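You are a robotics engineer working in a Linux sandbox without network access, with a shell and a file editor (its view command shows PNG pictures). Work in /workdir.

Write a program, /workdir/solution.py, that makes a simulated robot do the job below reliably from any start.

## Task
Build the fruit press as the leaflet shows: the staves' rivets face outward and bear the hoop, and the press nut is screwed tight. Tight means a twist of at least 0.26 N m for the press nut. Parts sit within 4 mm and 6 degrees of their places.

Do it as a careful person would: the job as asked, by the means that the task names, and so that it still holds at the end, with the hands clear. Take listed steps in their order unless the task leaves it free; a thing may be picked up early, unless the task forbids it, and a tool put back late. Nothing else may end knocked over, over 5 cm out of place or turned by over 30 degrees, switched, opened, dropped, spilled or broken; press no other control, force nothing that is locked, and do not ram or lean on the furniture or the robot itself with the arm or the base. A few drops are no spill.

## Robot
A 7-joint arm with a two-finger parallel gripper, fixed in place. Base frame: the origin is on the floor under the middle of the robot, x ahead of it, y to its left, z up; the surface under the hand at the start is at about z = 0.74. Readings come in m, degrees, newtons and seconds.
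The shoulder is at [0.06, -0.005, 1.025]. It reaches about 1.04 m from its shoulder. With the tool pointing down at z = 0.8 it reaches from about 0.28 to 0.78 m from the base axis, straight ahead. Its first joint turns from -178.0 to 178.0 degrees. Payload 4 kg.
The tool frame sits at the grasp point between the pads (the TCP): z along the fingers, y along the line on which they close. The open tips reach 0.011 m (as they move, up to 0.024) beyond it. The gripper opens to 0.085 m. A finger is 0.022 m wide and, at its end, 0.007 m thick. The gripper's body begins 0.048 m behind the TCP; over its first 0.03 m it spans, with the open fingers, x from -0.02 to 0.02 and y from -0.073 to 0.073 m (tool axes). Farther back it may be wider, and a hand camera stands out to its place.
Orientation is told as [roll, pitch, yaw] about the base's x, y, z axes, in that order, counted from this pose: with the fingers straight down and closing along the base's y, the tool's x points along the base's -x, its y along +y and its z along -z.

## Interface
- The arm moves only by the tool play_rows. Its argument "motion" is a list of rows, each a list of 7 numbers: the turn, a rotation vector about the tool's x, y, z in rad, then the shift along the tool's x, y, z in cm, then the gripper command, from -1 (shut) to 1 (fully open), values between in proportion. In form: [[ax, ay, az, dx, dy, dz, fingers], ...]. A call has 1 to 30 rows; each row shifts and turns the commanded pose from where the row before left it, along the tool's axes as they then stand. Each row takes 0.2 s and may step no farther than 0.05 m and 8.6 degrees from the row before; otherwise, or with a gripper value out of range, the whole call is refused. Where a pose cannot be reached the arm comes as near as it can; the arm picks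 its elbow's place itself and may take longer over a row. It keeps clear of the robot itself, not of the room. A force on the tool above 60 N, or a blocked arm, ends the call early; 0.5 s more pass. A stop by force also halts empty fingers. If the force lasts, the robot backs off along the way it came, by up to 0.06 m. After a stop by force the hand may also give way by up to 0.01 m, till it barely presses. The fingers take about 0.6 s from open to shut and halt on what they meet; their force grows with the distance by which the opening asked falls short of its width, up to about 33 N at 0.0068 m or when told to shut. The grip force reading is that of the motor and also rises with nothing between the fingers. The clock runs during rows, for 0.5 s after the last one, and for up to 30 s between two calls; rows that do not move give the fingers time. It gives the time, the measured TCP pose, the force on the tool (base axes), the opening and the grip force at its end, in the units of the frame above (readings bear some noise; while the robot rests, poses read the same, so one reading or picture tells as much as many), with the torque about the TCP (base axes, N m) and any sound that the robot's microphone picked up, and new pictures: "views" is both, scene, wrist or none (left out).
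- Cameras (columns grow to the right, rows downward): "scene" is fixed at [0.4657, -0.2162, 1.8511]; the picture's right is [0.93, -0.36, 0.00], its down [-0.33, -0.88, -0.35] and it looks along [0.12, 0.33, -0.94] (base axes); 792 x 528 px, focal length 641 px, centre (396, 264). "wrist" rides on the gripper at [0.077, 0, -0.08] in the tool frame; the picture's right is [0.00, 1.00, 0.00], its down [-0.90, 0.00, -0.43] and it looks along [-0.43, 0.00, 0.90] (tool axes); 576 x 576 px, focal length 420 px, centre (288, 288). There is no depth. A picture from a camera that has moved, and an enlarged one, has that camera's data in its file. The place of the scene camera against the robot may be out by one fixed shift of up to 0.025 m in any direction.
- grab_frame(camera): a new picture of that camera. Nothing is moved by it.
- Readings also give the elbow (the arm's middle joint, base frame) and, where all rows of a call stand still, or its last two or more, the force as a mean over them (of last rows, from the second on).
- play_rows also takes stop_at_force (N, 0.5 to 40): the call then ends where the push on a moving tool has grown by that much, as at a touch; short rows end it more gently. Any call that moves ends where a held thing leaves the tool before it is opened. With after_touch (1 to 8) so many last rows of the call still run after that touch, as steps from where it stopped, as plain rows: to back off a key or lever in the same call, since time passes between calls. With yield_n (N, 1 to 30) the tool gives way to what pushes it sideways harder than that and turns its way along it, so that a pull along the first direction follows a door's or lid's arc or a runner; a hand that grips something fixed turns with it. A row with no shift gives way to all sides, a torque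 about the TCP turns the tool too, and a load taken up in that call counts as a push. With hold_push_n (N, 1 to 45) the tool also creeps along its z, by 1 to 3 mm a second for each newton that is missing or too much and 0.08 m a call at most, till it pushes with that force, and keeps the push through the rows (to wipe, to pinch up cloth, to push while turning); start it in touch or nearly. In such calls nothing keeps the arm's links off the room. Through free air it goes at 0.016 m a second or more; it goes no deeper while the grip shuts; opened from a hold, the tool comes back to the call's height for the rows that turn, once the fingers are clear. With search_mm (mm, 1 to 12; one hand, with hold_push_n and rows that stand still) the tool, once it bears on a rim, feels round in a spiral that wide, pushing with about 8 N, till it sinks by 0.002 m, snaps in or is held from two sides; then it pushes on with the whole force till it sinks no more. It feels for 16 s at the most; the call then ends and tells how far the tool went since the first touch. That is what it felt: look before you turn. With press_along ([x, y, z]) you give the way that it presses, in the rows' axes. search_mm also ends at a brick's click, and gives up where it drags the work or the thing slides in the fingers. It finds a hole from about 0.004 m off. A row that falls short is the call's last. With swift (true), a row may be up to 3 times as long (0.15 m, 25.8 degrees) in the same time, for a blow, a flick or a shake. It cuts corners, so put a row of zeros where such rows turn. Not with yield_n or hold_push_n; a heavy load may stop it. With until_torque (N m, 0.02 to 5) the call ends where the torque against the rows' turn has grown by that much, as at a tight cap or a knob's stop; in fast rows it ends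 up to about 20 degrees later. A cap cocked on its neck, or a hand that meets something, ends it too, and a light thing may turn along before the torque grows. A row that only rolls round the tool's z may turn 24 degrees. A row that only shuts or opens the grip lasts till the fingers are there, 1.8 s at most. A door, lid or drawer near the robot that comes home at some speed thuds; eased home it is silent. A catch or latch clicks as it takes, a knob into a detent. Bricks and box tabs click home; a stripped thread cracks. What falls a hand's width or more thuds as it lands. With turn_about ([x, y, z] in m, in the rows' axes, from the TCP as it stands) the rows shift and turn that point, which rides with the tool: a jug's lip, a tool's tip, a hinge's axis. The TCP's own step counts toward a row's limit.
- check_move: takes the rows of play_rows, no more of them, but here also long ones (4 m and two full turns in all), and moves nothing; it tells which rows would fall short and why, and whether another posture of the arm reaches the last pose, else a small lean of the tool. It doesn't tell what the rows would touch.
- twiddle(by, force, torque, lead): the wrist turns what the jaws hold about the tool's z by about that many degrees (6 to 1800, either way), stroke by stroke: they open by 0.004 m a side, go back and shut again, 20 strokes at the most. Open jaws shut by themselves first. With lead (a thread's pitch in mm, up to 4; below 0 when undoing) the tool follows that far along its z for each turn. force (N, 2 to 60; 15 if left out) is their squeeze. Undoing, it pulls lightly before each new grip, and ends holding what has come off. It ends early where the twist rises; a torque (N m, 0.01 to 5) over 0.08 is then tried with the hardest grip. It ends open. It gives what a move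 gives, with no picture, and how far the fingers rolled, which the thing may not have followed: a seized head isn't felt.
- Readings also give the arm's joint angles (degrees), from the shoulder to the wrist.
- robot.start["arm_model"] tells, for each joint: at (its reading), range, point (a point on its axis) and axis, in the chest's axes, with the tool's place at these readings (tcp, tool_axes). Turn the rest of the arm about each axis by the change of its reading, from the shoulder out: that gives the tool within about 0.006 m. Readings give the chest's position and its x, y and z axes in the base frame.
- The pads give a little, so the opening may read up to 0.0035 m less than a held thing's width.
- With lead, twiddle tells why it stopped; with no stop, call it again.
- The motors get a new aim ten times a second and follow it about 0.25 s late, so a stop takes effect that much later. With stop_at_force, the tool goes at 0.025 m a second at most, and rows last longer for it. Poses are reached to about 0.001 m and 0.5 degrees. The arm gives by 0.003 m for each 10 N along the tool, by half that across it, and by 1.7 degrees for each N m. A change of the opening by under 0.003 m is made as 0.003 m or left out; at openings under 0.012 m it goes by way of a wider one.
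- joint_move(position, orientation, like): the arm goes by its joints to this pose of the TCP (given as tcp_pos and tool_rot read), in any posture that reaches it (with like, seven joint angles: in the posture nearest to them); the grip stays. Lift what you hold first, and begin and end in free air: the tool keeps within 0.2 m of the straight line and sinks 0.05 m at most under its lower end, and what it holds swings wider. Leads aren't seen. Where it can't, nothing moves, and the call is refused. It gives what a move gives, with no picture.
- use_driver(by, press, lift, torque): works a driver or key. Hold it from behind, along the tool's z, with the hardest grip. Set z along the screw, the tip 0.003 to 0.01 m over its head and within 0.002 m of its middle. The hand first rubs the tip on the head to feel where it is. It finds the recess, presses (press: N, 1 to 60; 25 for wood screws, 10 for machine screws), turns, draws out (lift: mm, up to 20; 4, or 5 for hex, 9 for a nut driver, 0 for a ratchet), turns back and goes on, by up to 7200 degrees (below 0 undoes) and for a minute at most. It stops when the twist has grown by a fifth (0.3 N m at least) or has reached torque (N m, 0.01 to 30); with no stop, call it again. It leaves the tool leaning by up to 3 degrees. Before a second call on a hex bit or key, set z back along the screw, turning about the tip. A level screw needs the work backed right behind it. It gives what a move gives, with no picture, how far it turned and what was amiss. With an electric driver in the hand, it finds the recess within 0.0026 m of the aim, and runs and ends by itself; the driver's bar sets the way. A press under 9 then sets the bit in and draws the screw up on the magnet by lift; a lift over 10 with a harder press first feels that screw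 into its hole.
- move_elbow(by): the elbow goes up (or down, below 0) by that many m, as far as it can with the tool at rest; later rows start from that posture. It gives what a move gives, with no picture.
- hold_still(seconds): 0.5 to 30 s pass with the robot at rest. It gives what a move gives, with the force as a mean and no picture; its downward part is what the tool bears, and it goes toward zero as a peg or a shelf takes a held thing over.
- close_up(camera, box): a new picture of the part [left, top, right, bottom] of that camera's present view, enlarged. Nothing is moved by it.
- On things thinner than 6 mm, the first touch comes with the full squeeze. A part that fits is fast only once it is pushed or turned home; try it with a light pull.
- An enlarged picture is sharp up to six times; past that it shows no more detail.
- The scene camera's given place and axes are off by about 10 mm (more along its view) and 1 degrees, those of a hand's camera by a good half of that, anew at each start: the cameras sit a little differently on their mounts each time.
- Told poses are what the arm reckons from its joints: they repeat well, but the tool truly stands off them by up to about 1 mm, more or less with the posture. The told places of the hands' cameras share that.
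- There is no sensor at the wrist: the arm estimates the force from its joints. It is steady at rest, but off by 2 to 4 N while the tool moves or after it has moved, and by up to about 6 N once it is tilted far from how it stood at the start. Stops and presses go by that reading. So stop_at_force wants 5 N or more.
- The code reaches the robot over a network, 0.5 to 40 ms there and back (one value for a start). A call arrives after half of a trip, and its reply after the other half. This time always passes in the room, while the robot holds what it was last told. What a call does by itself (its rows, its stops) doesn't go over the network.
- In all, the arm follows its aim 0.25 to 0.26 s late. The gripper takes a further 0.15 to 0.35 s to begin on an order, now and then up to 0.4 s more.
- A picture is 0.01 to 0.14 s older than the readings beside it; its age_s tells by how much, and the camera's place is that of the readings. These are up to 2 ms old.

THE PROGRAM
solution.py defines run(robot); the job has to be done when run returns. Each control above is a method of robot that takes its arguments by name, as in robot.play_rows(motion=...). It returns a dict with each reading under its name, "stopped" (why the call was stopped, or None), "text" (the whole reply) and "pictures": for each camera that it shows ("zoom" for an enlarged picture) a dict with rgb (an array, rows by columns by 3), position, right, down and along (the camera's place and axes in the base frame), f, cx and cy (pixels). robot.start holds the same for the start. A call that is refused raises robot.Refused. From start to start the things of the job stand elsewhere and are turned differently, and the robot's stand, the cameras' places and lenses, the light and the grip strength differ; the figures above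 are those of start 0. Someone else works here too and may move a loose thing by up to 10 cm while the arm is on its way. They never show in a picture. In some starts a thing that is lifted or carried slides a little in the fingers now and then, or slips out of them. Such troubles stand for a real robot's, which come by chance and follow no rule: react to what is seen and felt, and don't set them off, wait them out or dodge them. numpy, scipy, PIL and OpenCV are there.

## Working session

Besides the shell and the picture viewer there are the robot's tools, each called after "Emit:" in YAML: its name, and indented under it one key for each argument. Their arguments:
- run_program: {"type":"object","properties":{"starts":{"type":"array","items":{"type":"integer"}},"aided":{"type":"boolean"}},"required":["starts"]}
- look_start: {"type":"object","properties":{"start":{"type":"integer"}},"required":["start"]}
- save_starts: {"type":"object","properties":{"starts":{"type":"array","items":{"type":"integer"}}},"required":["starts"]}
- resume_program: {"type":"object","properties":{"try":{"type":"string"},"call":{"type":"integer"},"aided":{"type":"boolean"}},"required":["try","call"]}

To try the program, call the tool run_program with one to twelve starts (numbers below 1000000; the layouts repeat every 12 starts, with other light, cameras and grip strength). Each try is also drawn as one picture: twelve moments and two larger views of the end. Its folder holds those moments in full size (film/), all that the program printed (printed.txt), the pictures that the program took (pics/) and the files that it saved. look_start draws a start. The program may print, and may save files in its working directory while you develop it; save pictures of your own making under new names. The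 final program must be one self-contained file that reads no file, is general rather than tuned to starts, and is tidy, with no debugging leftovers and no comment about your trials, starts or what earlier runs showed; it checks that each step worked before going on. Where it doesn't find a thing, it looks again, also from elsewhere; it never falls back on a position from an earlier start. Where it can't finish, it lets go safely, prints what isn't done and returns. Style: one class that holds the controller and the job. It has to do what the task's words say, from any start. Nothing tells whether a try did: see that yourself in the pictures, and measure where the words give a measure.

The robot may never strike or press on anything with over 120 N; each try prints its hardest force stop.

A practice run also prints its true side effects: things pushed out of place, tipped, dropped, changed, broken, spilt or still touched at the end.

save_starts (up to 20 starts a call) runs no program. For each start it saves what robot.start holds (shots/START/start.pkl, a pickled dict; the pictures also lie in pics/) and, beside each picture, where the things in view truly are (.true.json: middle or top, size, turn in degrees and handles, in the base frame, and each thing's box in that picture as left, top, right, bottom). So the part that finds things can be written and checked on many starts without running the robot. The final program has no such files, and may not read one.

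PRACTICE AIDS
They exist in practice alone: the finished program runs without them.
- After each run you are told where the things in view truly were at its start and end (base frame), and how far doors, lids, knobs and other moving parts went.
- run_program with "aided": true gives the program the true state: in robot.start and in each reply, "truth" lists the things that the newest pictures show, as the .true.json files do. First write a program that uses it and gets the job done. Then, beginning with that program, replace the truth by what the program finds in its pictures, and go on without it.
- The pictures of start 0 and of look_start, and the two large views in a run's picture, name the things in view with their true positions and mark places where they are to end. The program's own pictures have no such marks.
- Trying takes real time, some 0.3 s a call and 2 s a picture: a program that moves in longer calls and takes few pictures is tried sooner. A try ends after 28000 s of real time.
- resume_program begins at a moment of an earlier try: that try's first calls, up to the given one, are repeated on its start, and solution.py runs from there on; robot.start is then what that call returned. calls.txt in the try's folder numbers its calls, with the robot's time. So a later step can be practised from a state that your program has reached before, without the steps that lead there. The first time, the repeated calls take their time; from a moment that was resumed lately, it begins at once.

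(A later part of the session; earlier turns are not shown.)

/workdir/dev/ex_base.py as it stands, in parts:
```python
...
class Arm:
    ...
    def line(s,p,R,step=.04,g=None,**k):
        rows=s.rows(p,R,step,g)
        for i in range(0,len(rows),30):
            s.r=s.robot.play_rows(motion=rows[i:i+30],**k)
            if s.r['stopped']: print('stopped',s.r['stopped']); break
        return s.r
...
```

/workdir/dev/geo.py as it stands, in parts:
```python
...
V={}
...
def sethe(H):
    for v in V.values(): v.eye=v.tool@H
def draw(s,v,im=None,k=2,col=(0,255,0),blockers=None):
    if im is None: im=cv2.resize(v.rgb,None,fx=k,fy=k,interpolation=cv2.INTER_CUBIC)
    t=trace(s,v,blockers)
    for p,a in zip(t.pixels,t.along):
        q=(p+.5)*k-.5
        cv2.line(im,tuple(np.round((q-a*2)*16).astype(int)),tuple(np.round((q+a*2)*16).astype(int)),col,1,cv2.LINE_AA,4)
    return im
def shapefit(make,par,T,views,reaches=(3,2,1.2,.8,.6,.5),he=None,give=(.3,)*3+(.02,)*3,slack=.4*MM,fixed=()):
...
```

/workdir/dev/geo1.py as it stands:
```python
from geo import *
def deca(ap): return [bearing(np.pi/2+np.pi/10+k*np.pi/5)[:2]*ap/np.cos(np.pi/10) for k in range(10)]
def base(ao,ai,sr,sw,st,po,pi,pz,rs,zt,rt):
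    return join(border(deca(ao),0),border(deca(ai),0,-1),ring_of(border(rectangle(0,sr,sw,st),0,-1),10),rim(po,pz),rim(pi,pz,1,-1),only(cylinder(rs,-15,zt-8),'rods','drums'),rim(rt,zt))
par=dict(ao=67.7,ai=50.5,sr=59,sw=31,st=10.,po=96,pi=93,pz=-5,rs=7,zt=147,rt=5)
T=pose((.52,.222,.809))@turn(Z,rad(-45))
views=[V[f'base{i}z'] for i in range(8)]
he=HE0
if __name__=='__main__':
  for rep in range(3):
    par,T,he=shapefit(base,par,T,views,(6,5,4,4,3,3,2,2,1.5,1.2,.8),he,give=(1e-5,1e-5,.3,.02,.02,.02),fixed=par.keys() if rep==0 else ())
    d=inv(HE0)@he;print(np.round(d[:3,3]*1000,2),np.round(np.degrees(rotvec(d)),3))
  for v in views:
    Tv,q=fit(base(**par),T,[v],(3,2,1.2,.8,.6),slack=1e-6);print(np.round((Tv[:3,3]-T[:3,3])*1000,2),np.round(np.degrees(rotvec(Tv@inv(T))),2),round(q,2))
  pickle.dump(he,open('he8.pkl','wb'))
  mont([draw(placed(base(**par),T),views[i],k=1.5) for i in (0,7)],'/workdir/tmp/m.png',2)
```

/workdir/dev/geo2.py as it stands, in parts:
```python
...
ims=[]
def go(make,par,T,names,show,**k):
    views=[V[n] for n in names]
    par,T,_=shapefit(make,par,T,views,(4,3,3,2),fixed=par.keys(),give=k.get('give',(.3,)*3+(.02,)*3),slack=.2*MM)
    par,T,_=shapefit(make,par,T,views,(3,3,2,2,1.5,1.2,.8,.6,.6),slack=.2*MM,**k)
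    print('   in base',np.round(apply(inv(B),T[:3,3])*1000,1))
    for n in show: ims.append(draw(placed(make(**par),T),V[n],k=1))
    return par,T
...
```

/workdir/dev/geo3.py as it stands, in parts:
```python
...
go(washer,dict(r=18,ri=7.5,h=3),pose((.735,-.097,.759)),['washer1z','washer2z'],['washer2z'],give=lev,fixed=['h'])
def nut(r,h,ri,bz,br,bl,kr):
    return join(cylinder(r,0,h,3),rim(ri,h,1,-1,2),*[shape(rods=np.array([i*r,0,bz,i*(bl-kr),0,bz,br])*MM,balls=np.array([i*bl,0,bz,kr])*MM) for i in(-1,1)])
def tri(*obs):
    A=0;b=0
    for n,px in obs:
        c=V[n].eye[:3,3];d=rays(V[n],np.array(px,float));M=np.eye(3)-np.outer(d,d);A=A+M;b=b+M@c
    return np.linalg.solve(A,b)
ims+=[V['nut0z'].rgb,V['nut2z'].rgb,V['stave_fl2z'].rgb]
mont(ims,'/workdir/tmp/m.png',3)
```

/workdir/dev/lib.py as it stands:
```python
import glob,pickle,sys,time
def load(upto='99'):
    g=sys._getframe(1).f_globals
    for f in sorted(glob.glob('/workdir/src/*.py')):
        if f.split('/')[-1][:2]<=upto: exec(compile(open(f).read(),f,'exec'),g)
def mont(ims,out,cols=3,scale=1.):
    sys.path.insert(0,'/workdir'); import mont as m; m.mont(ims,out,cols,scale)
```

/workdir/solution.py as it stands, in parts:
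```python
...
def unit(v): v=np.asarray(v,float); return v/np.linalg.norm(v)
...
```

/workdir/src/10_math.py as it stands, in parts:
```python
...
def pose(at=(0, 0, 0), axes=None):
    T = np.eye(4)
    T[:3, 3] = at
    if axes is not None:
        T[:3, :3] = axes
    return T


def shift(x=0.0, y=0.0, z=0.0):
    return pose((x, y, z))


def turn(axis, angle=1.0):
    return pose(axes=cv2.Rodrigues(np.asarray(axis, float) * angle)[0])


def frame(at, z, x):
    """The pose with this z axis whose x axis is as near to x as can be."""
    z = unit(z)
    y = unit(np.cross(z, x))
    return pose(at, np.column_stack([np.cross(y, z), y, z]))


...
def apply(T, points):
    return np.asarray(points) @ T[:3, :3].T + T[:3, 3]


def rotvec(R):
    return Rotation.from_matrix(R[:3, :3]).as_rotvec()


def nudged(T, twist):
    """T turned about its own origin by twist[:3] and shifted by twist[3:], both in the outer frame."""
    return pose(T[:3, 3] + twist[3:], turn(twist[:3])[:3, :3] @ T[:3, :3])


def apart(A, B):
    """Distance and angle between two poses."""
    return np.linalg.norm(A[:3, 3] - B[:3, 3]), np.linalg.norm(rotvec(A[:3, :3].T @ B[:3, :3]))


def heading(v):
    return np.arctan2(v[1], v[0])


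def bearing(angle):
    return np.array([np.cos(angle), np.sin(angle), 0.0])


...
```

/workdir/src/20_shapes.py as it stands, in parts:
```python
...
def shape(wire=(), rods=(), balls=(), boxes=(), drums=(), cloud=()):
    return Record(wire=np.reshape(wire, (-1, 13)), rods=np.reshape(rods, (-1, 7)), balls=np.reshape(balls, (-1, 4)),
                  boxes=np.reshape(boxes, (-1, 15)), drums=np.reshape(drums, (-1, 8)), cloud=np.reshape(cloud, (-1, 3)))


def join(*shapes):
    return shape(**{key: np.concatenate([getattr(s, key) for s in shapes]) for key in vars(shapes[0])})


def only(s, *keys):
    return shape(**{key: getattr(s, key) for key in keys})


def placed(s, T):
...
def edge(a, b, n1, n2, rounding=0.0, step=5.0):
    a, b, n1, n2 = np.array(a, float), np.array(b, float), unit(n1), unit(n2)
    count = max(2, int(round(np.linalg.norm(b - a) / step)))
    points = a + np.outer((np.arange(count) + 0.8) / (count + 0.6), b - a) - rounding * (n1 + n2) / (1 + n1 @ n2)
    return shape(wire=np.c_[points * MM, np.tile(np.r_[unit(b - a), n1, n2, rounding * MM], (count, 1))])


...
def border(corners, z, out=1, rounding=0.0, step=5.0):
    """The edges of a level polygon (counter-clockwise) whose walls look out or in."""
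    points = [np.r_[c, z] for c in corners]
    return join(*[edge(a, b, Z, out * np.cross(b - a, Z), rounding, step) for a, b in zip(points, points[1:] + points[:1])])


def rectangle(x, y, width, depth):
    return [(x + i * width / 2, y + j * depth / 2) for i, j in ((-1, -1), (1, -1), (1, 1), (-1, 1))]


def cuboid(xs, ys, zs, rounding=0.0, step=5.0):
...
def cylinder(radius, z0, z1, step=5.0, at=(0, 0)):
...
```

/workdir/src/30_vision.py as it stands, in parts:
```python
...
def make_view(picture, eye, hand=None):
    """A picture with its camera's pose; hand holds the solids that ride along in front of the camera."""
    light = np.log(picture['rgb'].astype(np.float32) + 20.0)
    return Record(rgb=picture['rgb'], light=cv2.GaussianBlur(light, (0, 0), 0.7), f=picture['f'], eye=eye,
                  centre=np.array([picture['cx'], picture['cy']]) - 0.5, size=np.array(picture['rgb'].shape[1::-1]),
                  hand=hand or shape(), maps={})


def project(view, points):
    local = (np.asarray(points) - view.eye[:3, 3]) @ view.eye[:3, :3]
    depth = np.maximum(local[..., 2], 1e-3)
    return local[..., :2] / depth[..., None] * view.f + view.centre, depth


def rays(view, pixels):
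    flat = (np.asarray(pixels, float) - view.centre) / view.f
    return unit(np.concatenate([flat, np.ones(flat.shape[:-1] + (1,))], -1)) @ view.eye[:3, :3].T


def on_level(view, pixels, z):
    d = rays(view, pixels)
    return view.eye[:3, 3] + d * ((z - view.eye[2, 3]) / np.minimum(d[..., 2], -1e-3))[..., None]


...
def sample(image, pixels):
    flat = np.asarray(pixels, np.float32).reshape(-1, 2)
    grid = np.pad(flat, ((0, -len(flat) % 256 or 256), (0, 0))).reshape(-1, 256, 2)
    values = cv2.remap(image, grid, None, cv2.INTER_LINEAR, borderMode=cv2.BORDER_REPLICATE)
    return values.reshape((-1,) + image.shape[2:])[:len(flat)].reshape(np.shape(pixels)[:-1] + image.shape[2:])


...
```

View /workdir/tmp/m.png

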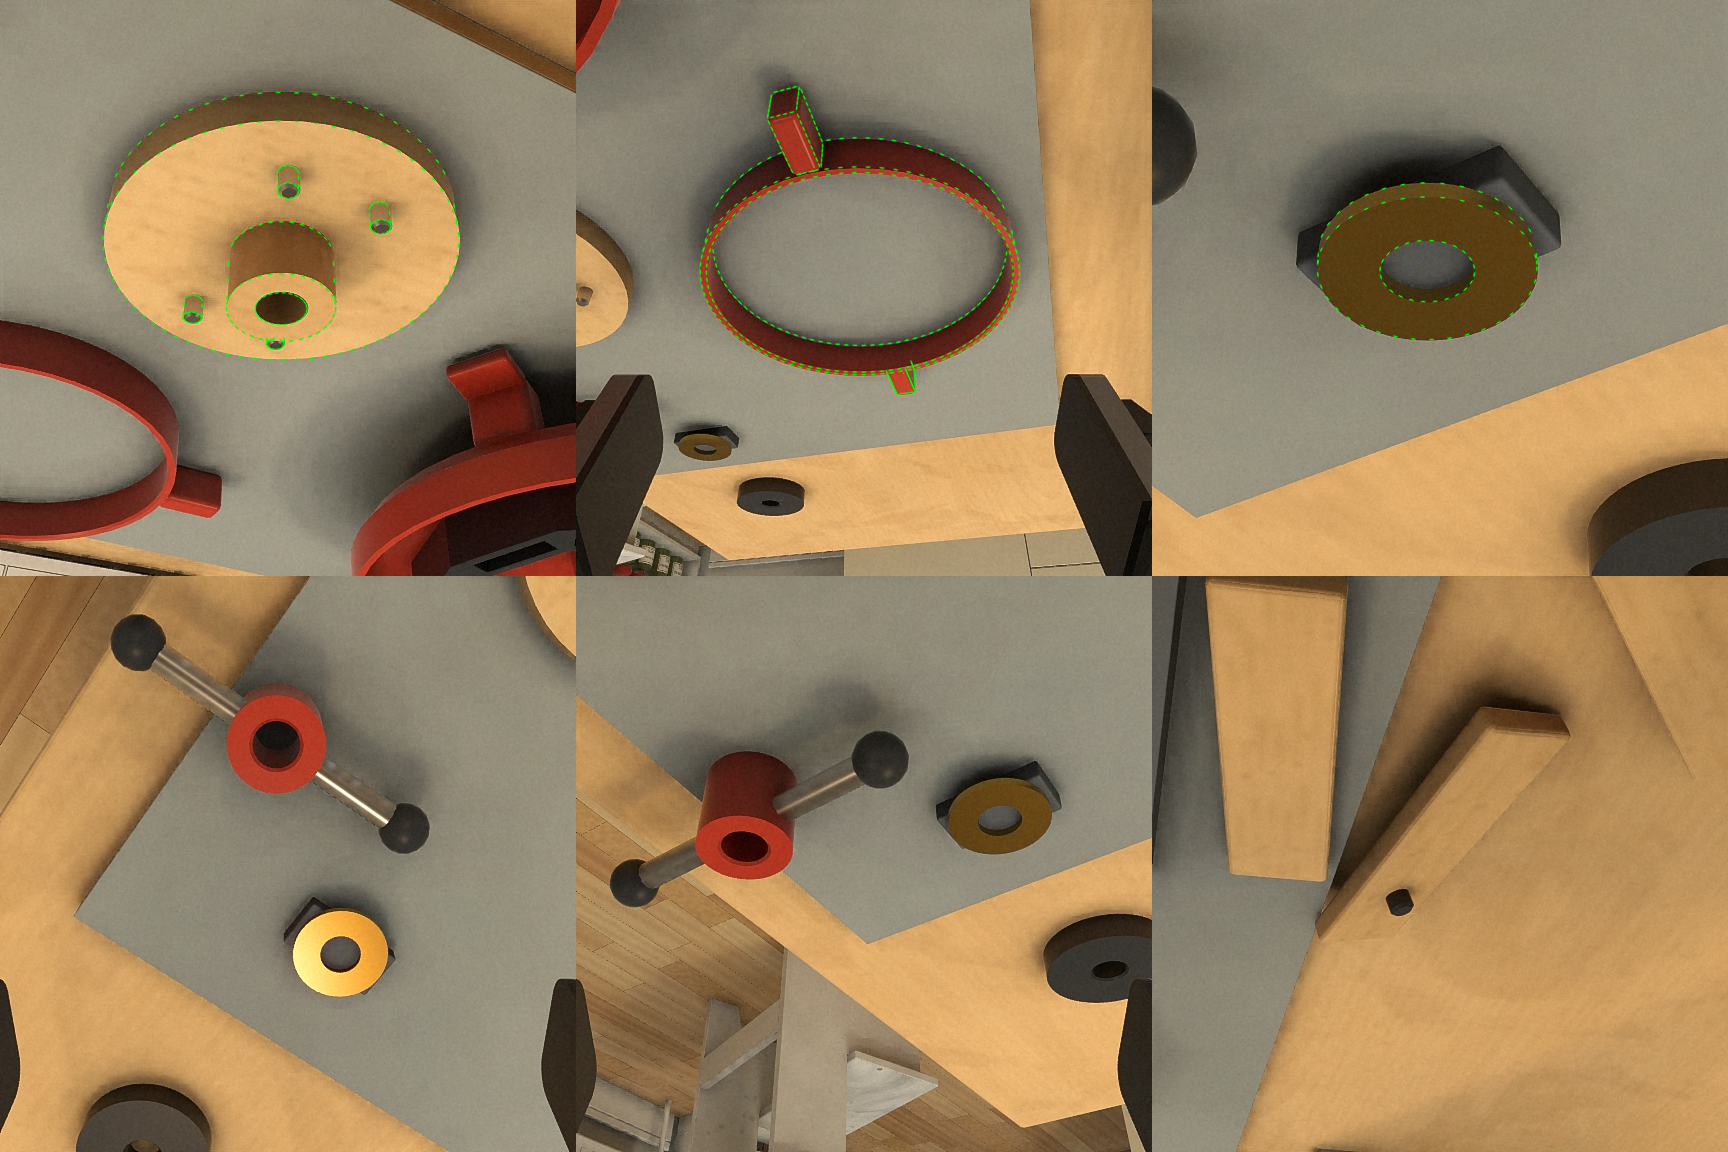

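```bash
cd /workdir/dev; cat > geo4.py <<'E'
from geo import *
from geo1 import base,deca
he=pickle.load(open('he8.pkl','rb'))
def plate(r,t,hr,h,br,px,py,pr,ph):
    return join(cylinder(r,0,t),cylinder(hr,t,h,3),rim(br,h,1,-1,2),*[cylinder(pr,t,t+ph,2,(i*px,j*py)) for i in(-1,1) for j in(-1,1)])
lev=(1e-5,1e-5,.3,.02,.02,.02)
for v in V.values(): v.f0=v.f
for k in (1,.995,.99):
    for v in V.values(): v.f=v.f0*k
    sethe(he)
    views=[V[f'base{i}z'] for i in range(8)]+[V[f'base{i}'] for i in (0,4)]+[V[n] for n in ('plate0','plate1','block0','block2','stave_dn0','nut1','hoop1')]
    par={'ao': 69.99, 'ai': 52.32, 'sr': 61.17, 'sw': 30.67, 'st': 9.84, 'po': 99.29, 'pi': 96.26, 'pz': -5.85, 'rs': 6.92, 'zt': 153.26, 'rt': 4.87}
    par,T,h=shapefit(base,par,pose((.5234,.2258,.8087))@turn(Z,rad(-45)),views,(2,1.5,1.2,1,.8,.6,.6),he,give=lev)
    d=inv(HE0)@h;print(k,np.round(d[:3,3]*1000,2),np.round(np.degrees(rotvec(d)),3))
    shapefit(plate,dict(r=54,t=12,hr=16,h=32,br=7.5,px=15,py=32,pr=3,ph=7),pose((.601,.035,.751))@turn(Z,rad(-45)),[V['plate0z'],V['plate1z'],V['nut1'],V['block1'],V['base0']],(1.5,1.2,.8,.6,.6),give=lev)
    pickle.dump((h,k),open(f'he8_{k}.pkl','wb'))
E
python3 geo4.py
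```

```text
{'ao': 70.34, 'ai': 52.58, 'sr': 61.48, 'sw': 30.8, 'st': 9.85, 'po': 99.8, 'pi': 96.75, 'pz': -5.86, 'rs': 6.96, 'zt': 154.05, 'rt': 4.9} T [523.4 225.7 808.6] [ -0.     0.   -45.04] med 0.062 slack 0.16
1 [  0.42   4.28 -13.85] [-0.082  0.278  0.057]
{'r': 53.97, 't': 11.87, 'hr': 15.96, 'h': 31.92, 'br': 7.51, 'px': 15.02, 'py': 31.96, 'pr': 2.86, 'ph': 6.9} T [600.9  34.7 750.8] [ -0.     0.   -45.03] med 0.051 slack 0.14
{'ao': 70.42, 'ai': 52.64, 'sr': 61.56, 'sw': 30.84, 'st': 9.87, 'po': 99.91, 'pi': 96.86, 'pz': -5.81, 'rs': 6.96, 'zt': 153.99, 'rt': 4.91} T [523.4 225.7 808.6] [ -0.     0.   -45.04] med 0.063 slack 0.18
0.995 [  0.41   4.26 -12.56] [-0.086  0.276  0.063]
{'r': 53.99, 't': 11.87, 'hr': 15.96, 'h': 31.89, 'br': 7.51, 'px': 15.04, 'py': 31.97, 'pr': 2.85, 'ph': 6.9} T [600.8  34.6 750.9] [ -0.    -0.   -45.05] med 0.058 slack 0.18
{'ao': 70.51, 'ai': 52.71, 'sr': 61.64, 'sw': 30.88, 'st': 9.88, 'po': 100.02, 'pi': 96.96, 'pz': -5.75, 'rs': 6.97, 'zt': 154.35, 'rt': 5.21} T [523.4 225.7 808.6] [ -0.     0.   -45.04] med 0.065 slack 0.21
0.99 [  0.39   4.2  -11.23] [-0.094  0.277  0.065]
{'r': 53.99, 't': 11.86, 'hr': 15.97, 'h': 31.86, 'br': 7.51, 'px': 15.04, 'py': 31.97, 'pr': 2.85, 'ph': 6.9} T [600.8  34.5 751. ] [ -0.    -0.   -45.06] med 0.064 slack 0.24
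```

```bash
cd /workdir/dev; python3 - <<'E'
s=open('geo2.py').read()
head=s[:s.index('def plate')].replace("pickle.load(open('he8.pkl','rb'))","pickle.load(open('he8_1.pkl','rb'))[0]").replace('(.5234,.2258,.8087)','(.5234,.2257,.8086)')
open('geo5.py','w').write(head+'''
def nut(r,h,ri,bz,br,bl,kr):
    return join(cylinder(r,0,h,3),rim(ri,h,1,-1,2),*[shape(rods=np.array([i*r,0,bz,i*(bl-kr),0,bz,br])*MM,balls=np.array([i*bl,0,bz,kr])*MM) for i in(-1,1)])
def tri(*obs):
    A=0;b=0
    for n,px in obs:
        c=V[n].eye[:3,3];d=rays(V[n],np.array(px,float));M=np.eye(3)-np.outer(d,d);A=A+M;b=b+M@c
    return np.linalg.solve(A,b)
top=tri(('nut0z',(276,167)),('nut2z',(168,270)),('nut1z',(393,264)));b1=tri(('nut0z',(138,66)),('nut2z',(58,306)),('nut1z',(460,121)));b2=tri(('nut0z',(404,252)),('nut2z',(304,183)),('nut1z',(340,337)))
print(top,b1,b2,np.linalg.norm(b1-b2))
go(nut,dict(r=16,h=(top[2]-.751)*1000,ri=7.5,bz=(b1[2]-.751)*1000,br=4,bl=np.linalg.norm(b1-b2)*500,kr=8),pose((*top[:2],.751))@turn(Z,heading(b1-b2)),['nut0z','nut1z','nut2z'],['nut2z'],give=lev)
def stave(w,t,l,ch,ct,rz,rr,rh):
    r=1
    e=[]
    prof=[(-t,-l),(t,-l),(t,l-ch),(t-ct,l),(-t,l)]
    for a,b,c in zip(prof[-1:]+prof[:-1],prof,prof[1:]+prof[:1]):
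        n1=(0,b[1]-a[1],a[0]-b[0]);n2=(0,c[1]-b[1],b[0]-c[0])
        e.append(edge((-w,*b),(w,*b),n1,n2,r,3))
        for i in(-1,1): e.append(edge((i*w,*b),(i*w,*c),(i,0,0),n2,r,3))
    riv=placed(cylinder(rr,t,t+rh,2),pose((0,0,rz*MM))@turn(X,-np.pi/2))
    return join(*e,riv,only(cuboid((-w,w),(-t,t),(-l,l-ch),1),'boxes'))
for yaw in (-51,):
  T=pose((.146,.352,.795))@turn(Z,rad(yaw+float(sys.argv[1])))@shift(y=-.003)
  go(stave,dict(w=15,t=4.5,l=55,ch=8,ct=3,rz=20,rr=4,rh=6),T,['stave_up0z','stave_up1z'],['stave_up0z','stave_up1z'],give=lev)
ortho=[]
for n,z in (('stave_dn0',.767),('base0',.751),('nut1',.751)):
    u,v=np.meshgrid(np.arange(0,576)*.001,np.arange(0,576)*.001);u0={'stave_dn0':-.5,'base0':-.288,'nut1':0}[n]
    P=apply(B,np.stack([u+u0,.288-v,np.full_like(u,z-.8086)],-1));im=sample(V[n].rgb,project(V[n],P)[0]).copy()
    for k in range(-500,600,50):
        cv2.line(im,(k-int(u0*1000),0),(k-int(u0*1000),576),(0,255,255) if k%100==0 else (0,120,120),1);cv2.line(im,(0,288-k),(576,288-k),(0,255,255) if k%100==0 else (0,120,120),1)
    ims.append(im)
mont(ims,'/workdir/tmp/m.png',3)
''')
E
python3 geo5.py 0
```

```text
[ 0.65020159 -0.10550051  0.77942731] [ 0.61251373 -0.14426751  0.77056332] [ 0.68802988 -0.06644338  0.77080272] 0.10844050303068771
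{'r': 16.0, 'h': 28.43, 'ri': 7.5, 'bz': 19.56, 'br': 4.0, 'bl': 54.22, 'kr': 8.0} T [ 650.4 -105.5  751.6] [  -0.      0.   -133.94] med 0.32 slack 0.03
{'r': 15.93, 'h': 29.83, 'ri': 7.53, 'bz': 19.96, 'br': 4.91, 'bl': 54.04, 'kr': 8.64} T [ 650.4 -105.5  750.7] [   0.     -0.   -134.13] med 0.066 slack 0.06
   in base [ 324.  -144.4  -57.9]
{'w': 15.0, 't': 4.5, 'l': 55.0, 'ch': 8.0, 'ct': 3.0, 'rz': 20.0, 'rr': 4.0, 'rh': 6.0} T [145.9 348.5 796.4] [  0.    -0.   -61.48] med 0.444 slack 0.02
{'w': 16.29, 't': 2.26, 'l': 53.14, 'ch': 4.87, 'ct': 2.87, 'rz': 17.77, 'rr': 6.16, 'rh': 5.77} T [146.2 350.9 796.1] [  0.    -0.   -59.73] med 0.12 slack 0.02
   in base [-355.2 -178.2  -12.5]
```

View /workdir/tmp/m.png

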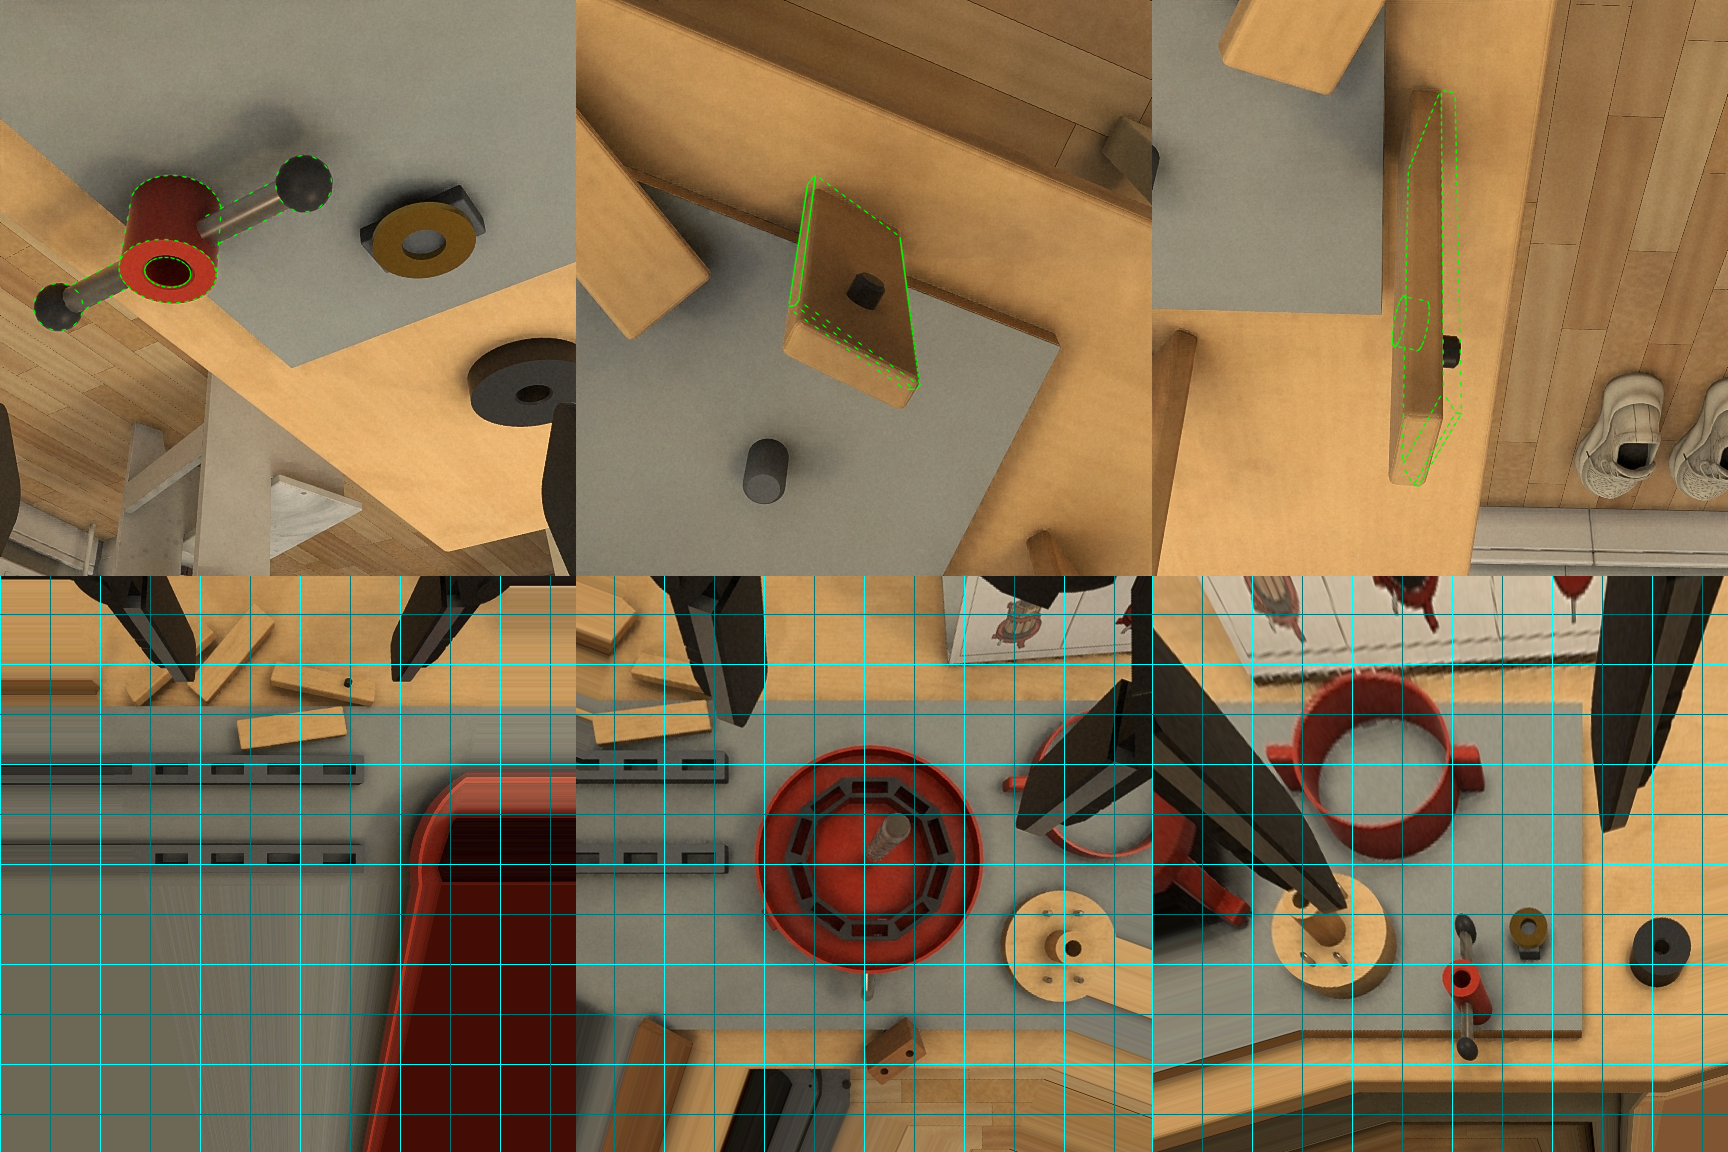

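```bash
cd /workdir/dev; python3 - <<'E'
s=open('geo5.py').read()
head=s[:s.index('def nut')]
st=s[s.index('def tri'):s.index('top=tri')]+s[s.index('def stave'):s.index('for yaw in')]
open('geo6.py','w').write(head+st+'''
T=pose((.146,.352,.795))@turn(Z,rad(-51+180))@shift(y=-.003)
par,T,_=shapefit(stave,dict(w=15,t=4.5,l=55,ch=8,ct=1.5,rz=20,rr=4,rh=6),T,[V['stave_up0z'],V['stave_up1z'],V['stave_up0'],V['stave_up1']],(1.5,1.2,1,.8,.6,.6),give=lev)
print(np.round(apply(inv(T),tri(('stave_up0z',(283,295)),('stave_up1z',(308,351))))*1000,1))
for n in ('stave_up0z','stave_up1z'):
    im=draw(placed(stave(**par),T),V[n],k=2);ims.append(im[300:876,300:876] if n=='stave_up0z' else im[500:1076,250:826])
def rack(u,v,p,l,w,h,sw,st):
    return join(cuboid((u-l,u+l),(v-w,v+w),(-58,h),1),*[border(rectangle(u+k*p,v,sw,st),h,-1,0,3) for k in range(-2,3)])
fx=(1e-5,)*6
for v0 in (5,95):
    par,_,_=shapefit(rack,dict(u=-273,v=v0,p=56,l=136,w=13,h=-42,sw=31,st=10),B,[V[n] for n in ('stave_dn0z','stave_dn1z','stave_dn2z','stave_dn0','stave_dn1','stave_dn2','tube1','tube2','base0','base4','stave_fl1','stave_fl2')],(3,3,2,2,1.5,1.2,1,.8,.6,.6),give=fx)
ims.append(draw(placed(rack(**par),B),V['stave_dn1z'],k=1))
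def board(u0,u1,v0,v1,z): return border([(u0,v0),(u1,v0),(u1,v1),(u0,v1)],z,step=10)
par,_,_=shapefit(board,dict(u0=-430,u1=430,v0=-165,v1=163,z=-58),B,list(V.values()),(5,4,3,2,1.5,1),give=fx)
def post(u,v,r,h): return cylinder(r,-58,h,2,(u,v))
p=apply(inv(B),on_level(V['stave_up0z'],np.array([189,486]),.771))*1000
par,_,_=shapefit(post,dict(u=p[0],v=p[1],r=6,h=-38),B,[V['stave_up0z'],V['stave_up0'],V['stave_up1']],(3,3,2,1.5,1),give=fx);ims.append(draw(placed(post(**par),B),V['stave_up0'],k=1))
def stand(u,v,a,b,h): return cuboid((u-a,u+a),(v-b,v+b),(-58,h),1,3)
par,_,_=shapefit(stand,dict(u=378,v=-75,a=11,b=17,h=-50),B,[V['washer1z'],V['washer2z'],V['nut0z']],(3,3,2,1.5,1),give=fx,fixed=['h'],);ims.append(draw(placed(stand(**par),B),V['washer2z'],k=1))
def disc(r,ri,h): return join(cylinder(r,0,h,3),rim(ri,h,1,-1,2))
go(disc,dict(r=29,ri=7.5,h=12),pose((.826,-.192,.74)),['washer1','washer2','nut0','nut2'],[],give=lev)
ims.append(V['base7'].rgb)
print('spout',np.round(apply(inv(B),on_level(V['base0'],np.array([215,126]),.77))*1000))
print('leaflet',np.round(apply(inv(B),on_level(V['base0'],np.array([260,467]),.74))*1000))
mont(ims,'/workdir/tmp/m.png',3)
''')
E
python3 geo6.py
```

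```text
{'w': 14.54, 't': 4.37, 'l': 54.6, 'ch': 8.79, 'ct': 0.11, 'rz': 24.85, 'rr': 3.49, 'rh': 5.71} T [148.2 353.7 795.2] [ -0.     0.   129.33] med 0.091 slack 0.05
[-2.2  8.4 27.8]
{'u': -273.04, 'v': 5.41, 'p': 55.99, 'l': 137.02, 'w': 14.16, 'h': -42.13, 'sw': 32.51, 'st': 10.98} T [523.4 225.7 808.6] [ -0.  -0. -45.] med 0.077 slack 0.15
{'u': -273.04, 'v': 95.42, 'p': 56.01, 'l': 137.12, 'w': 13.99, 'h': -42.09, 'sw': 32.5, 'st': 10.91} T [523.4 225.7 808.6] [  0.   0. -45.] med 0.104 slack 0.24
{'u0': -430.18, 'u1': 429.96, 'v0': -164.96, 'v1': 165.1, 'z': -58.2} T [523.4 225.7 808.6] [ -0.   0. -45.] med 0.08 slack 0.2
{'u': -360.21, 'v': -94.55, 'r': 6.42, 'h': -39.84} T [523.4 225.7 808.6] [ -0.   0. -45.] med 0.092 slack 0.12
{'u': 377.89, 'v': -74.21, 'a': 9.65, 'b': 18.97, 'h': -50.0} T [523.4 225.7 808.6] [  0.   0. -45.] med 0.371 slack 0.12
{'r': 29.0, 'ri': 7.5, 'h': 12.0} T [ 825.7 -192.8  739.7] [0. 0. 0.] med 0.161 slack 0.08
{'r': 28.86, 'ri': 7.11, 'h': 11.71} T [ 825.6 -192.7  740. ] [ 0. -0. -0.] med 0.062 slack 0.13
   in base [509.5 -82.2 -68.6]
spout [  -0. -130.  -39.]
leaflet [ 87. 208. -69.]
```

View /workdir/tmp/m.png

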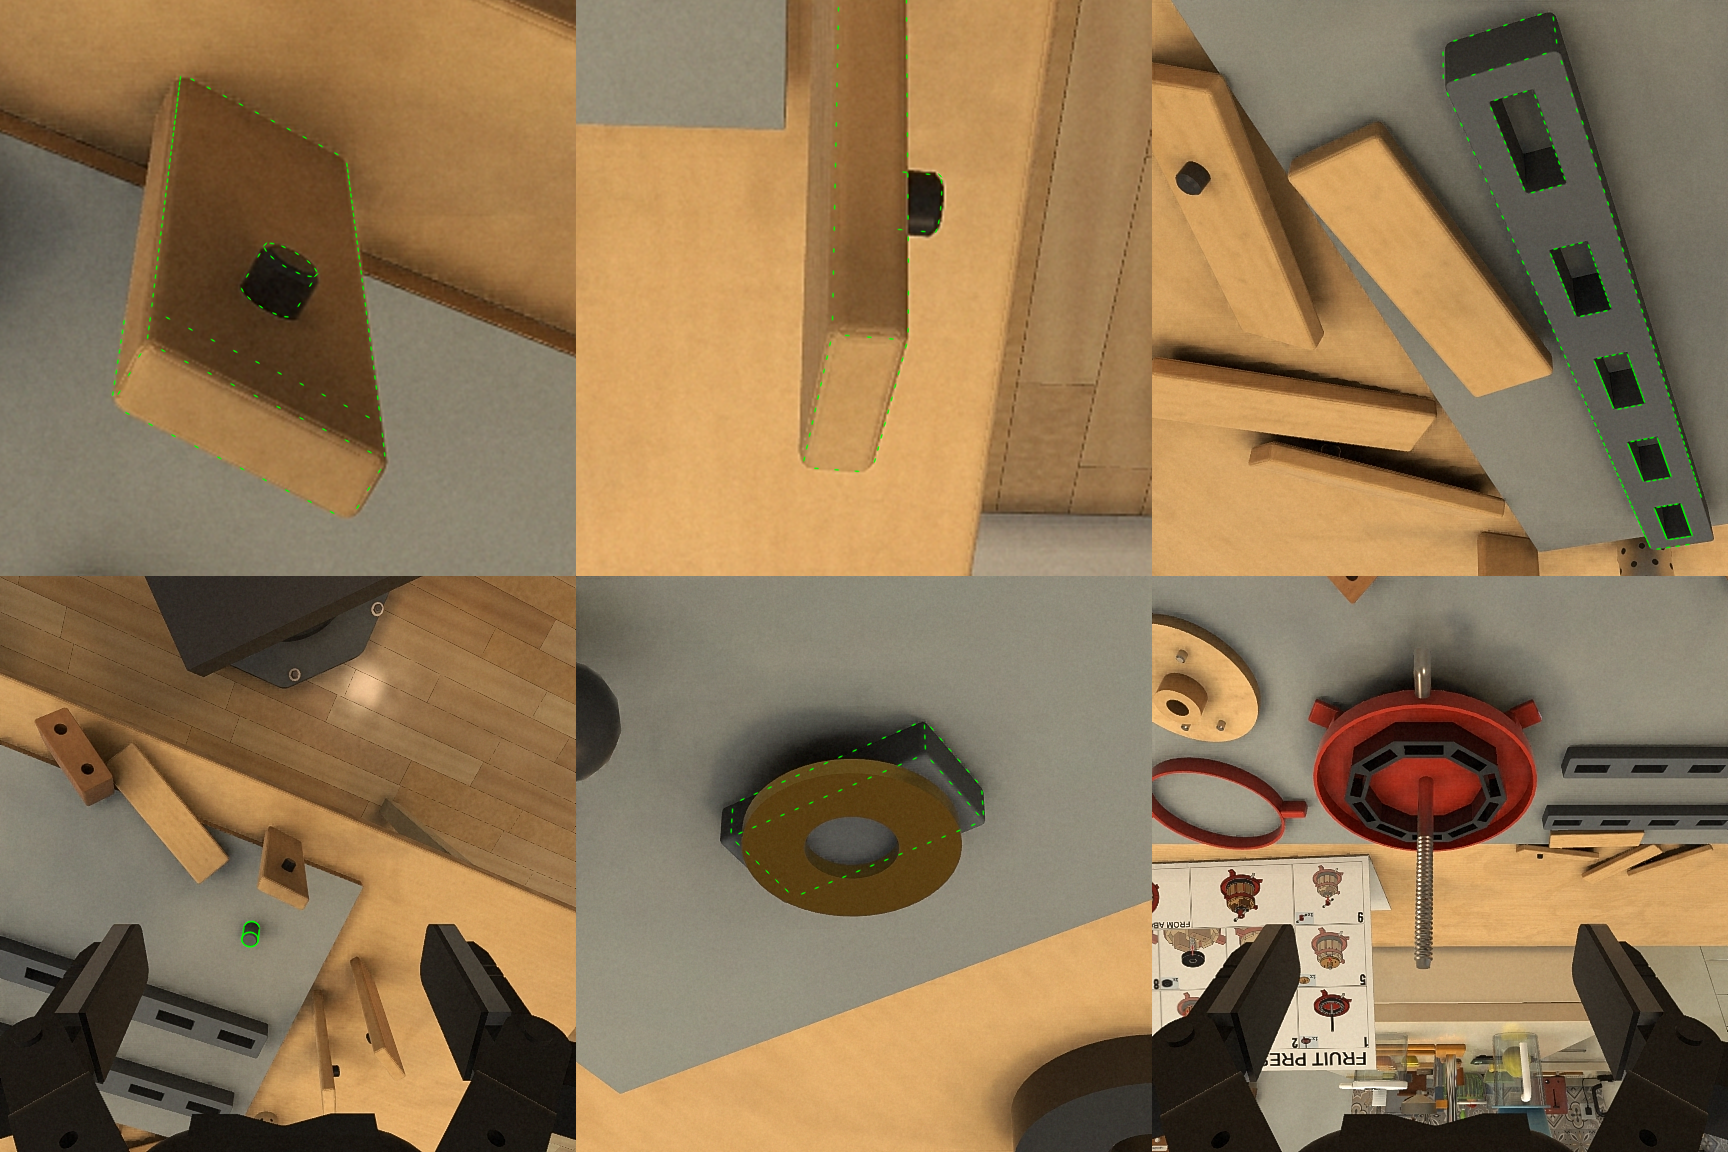

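```bash
cd /workdir
cat > src/40_arm.py <<'E'

# ---------------------------------------------------------------- the arm

DOWN = np.diag([-1.0, 1.0, -1.0])


def tool_pose(reading):
    return pose(reading['tcp_pos'], Rotation.from_euler('xyz', reading['tool_rot'], degrees=True).as_matrix() @ DOWN)


def arm_of(start):
    """The arm as shoulder, elbow and wrist, each a single point."""
    model = start['arm_model']
    points = np.array(model['point'] + [model['tcp']])
    lengths = [np.linalg.norm(points[j] - points[i]) for i, j in ((1, 3), (3, 5), (5, 7))]
    return Record(shoulder=np.r_[points[0, :2], points[1, 2]] + start['chest position'], lengths=lengths, limits=rad(model['range']))


def forward(arm, q):
    """Tool pose, elbow and wrist at the joint angles q."""
    T, joints = pose(arm.shoulder), []
    for (twist, bend), length in zip(((q[0], q[1]), (-q[2], q[3]), (-q[4], q[5])), arm.lengths):
        T = T @ turn(Z, twist) @ turn(Y, bend) @ shift(z=length)
        joints.append(T[:3, 3])
    return T @ turn(Z, np.pi - q[6]), joints[0], joints[1]


def postures(arm, T, swivels):
    """Joint angles for a tool pose, one row for each swivel of the elbow away from straight up; None if too far."""
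    upper, fore, hand = arm.lengths
    span = T[:3, 3] - hand * T[:3, 2] - arm.shoulder
    reach = np.linalg.norm(span)
    if not upper - fore < reach < upper + fore:
        return None
    axes = frame(arm.shoulder, span, Z)[:3, :3]
    out = (upper ** 2 - fore ** 2 + reach ** 2) / (2 * reach)
    side = np.sqrt(upper ** 2 - out ** 2)
    e1 = np.c_[side * np.cos(swivels), side * np.sin(swivels), np.full(len(swivels), out)] @ axes.T / upper
    e2 = (span - upper * e1) / fore
    hinge = unit(np.cross(e1, e2))

    def twist_bend_twist(M, free):
        first, bend = np.arctan2(M[:, 1, 2], M[:, 0, 2]), np.arccos(np.clip(M[:, 2, 2], -1, 1))
        last = np.arctan2(M[:, 2, 1], -M[:, 2, 0])
        flip = np.abs((first, last)[free]) > rad((125, 90)[free])
        wrapped = [(a + np.pi * flip + np.pi) % (2 * np.pi) - np.pi for a in (first, last)]
        return wrapped[0], np.where(flip, -bend, bend), wrapped[1]

    q1, q2, q3 = twist_bend_twist(np.stack([np.cross(hinge, e1), hinge, e1], 2), 1)
    q5, q6, q7 = twist_bend_twist(np.stack([np.cross(hinge, e2), hinge, e2], 1) @ T[:3, :3] * (-1, -1, 1), 0)
    return np.c_[q1, q2, -q3, np.arccos(np.clip(dot(e1, e2), -1, 1)), -q5, q6, -q7]


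def posture(arm, T):
    """The most comfortable joint angles for a tool pose and their strain (0 is easy); (None, inf) if out of reach."""
    swivels = rad([0, -12, 12, -24, 24])
    q = postures(arm, T, swivels)
    if q is None:
        return None, np.inf
    room = np.minimum(q - arm.limits[:, 0], arm.limits[:, 1] - q) - rad([5, 5, 5, 5, 5, 5, 6])
    room[:, 3] = np.minimum(room[:, 3], q[:, 3] - rad(22))
    strain = np.maximum(1 - room / rad(22), 0).sum(1) + 2 * np.abs(swivels) + np.maximum(np.abs(q[:, 4]) - rad(60), 0)
    strain[(room < 0).any(1)] = np.inf
    best = np.argmin(strain)
    return (q[best], strain[best]) if np.isfinite(strain[best]) else (None, np.inf)


def between(A, B, step=0.045, angle=rad(8)):
    """Evenly spaced poses after A up to B."""
    twist = np.r_[rotvec(B[:3, :3] @ A[:3, :3].T), B[:3, 3] - A[:3, 3]]
    count = int(max(1, np.ceil(np.linalg.norm(twist[3:]) / step), np.ceil(np.linalg.norm(twist[:3]) / angle)))
    return [nudged(A, twist * k / count) for k in range(1, count + 1)]


def rows_for(start, poses, fingers):
    steps = [inv(a) @ b for a, b in zip([start] + poses, poses)]
    return [[*map(float, rotvec(s)), *map(float, 100 * s[:3, 3]), float(fingers)] for s in steps]

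E
cat > dev/build.py <<'E'
import glob,sys
upto=sys.argv[1] if len(sys.argv)>1 else '99'
txt=''.join(open(f).read() for f in sorted(glob.glob('/workdir/src/*.py')) if f.split('/')[-1][:2]<=upto)
for extra in sys.argv[2:]: txt+='\n'+open(extra).read()
compile(txt,'solution.py','exec')
open('/workdir/solution.py','w').write(txt)
E
cat > dev/t_arm.py <<'E'
import time,pickle
def run(robot):
    arm=arm_of(robot.start); S=Record(r=robot.start,g=1.0); log=[]
    def now(): return tool_pose(S.r)
    def swivel():
        sw=rad(np.arange(-90,91.)); q=postures(arm,now(),sw); e=np.array([forward(arm,a)[1] for a in q]); i=np.argmin(np.linalg.norm(e-S.r['elbow'],axis=1)); return np.degrees(sw[i]),q[i]
    def play(poses,**k):
        for i in range(0,len(poses),30):
            t=time.time();c=S.r['clock']
            S.r=robot.play_rows(motion=rows_for(now() if i==0 else poses[i-1],poses[i:i+30],S.g),**k)
            if S.r['stopped']: print('STOP',S.r['stopped'])
        d=inv(poses[-1])@now()
        print('  rows',len(poses),'sim',round(S.r['clock']-c,1),'real',round(time.time()-t,1),'err',np.round(d[:3,3]*1000,1),np.round(np.degrees(rotvec(d)),1),'q',S.r['joint angles'],'sw',round(swivel()[0]),'F',S.r['wrist_force'])
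    def go(T):
        q0=swivel()[1]; q1,st=posture(arm,T)
        if q1 is None: print('unreachable'); return
        print('want',np.round(np.degrees(q1)),round(st,2))
        ps=[now()]
        for s in np.linspace(0,1,200)[1:]:
            P=forward(arm,q0+(q1-q0)*s)[0]; d,a=apart(ps[-1],P)
            if d>.042 or a>rad(7.3) or s==1: ps.append(P)
        t=time.time();c=robot.check_move(motion=rows_for(now(),ps[1:31],S.g));print('  check',c['text'][:150],round(time.time()-t,2))
        play(ps[1:])
    def tp(p,tilt,taz,yaw): return pose(p,(turn(bearing(rad(taz-90)),rad(tilt))@turn(Z,rad(yaw)))[:3,:3]@DOWN)
    print(S.r['joint angles'],swivel()[0],np.degrees(swivel()[1]).round())
    go(tp((.45,0,1.1),0,0,150))
    for i in range(3): play([now()])
    T=tp((.45,0,1.1),0,0,150)
    for i in range(3): play([T])
    for a in [((.6,.1,1.05),0,0,90),((.65,-.1,1.05),45,0,180),((.55,.1,1.05),55,10,190),((.5,.1,1.05),45,90,270),((.45,.1,1.08),35,180,30),((.5,.1,1.05),45,-90,90),((.5,0,1.1),0,0,8),((.5,0,1.1),0,0,-8),((.85,0,1.05),35,0,180),((.35,.2,1.1),0,0,180)]: go(tp(*a))
    sc=robot.start['pictures']['scene'];sv=make_view(sc,pose(sc['position'],np.c_[sc['right'],sc['down'],sc['along']]))
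    p=np.array([.68,.05,1.12]);d=unit(sc['position']-p)
    def snap(n,c,size):
        u,v=project(sv,apply(now(),c))[0];r=robot.close_up(camera='scene',box=[int(u-size*1.5),int(v-size),int(u+size*1.5),int(v+size)])
        log.append(dict(name=n,pic=r['pictures']['zoom'],T=now(),w=S.r['width']))
        log.append(dict(name=n+'w',pic=robot.grab_frame(camera='wrist')['pictures']['wrist'],T=now(),w=S.r['width']))
    T=frame(p,np.cross(np.cross(d,X),d),d);go(T)
    for g in (1,.5,0,-.3,-.6,-.8,-1):
        S.g=g;play([T]);print(g,S.r['width'],S.r['finger_force']);snap(f'g{g}',(0,0,-.05),70)
    S.g=1;go(T@turn(Z,np.pi/2));snap('side',(0.02,0,-.1),100)
    pickle.dump(log,open('log.pkl','wb'))
E
python3 dev/build.py 40 dev/t_arm.py
```

```text
(no output)
```

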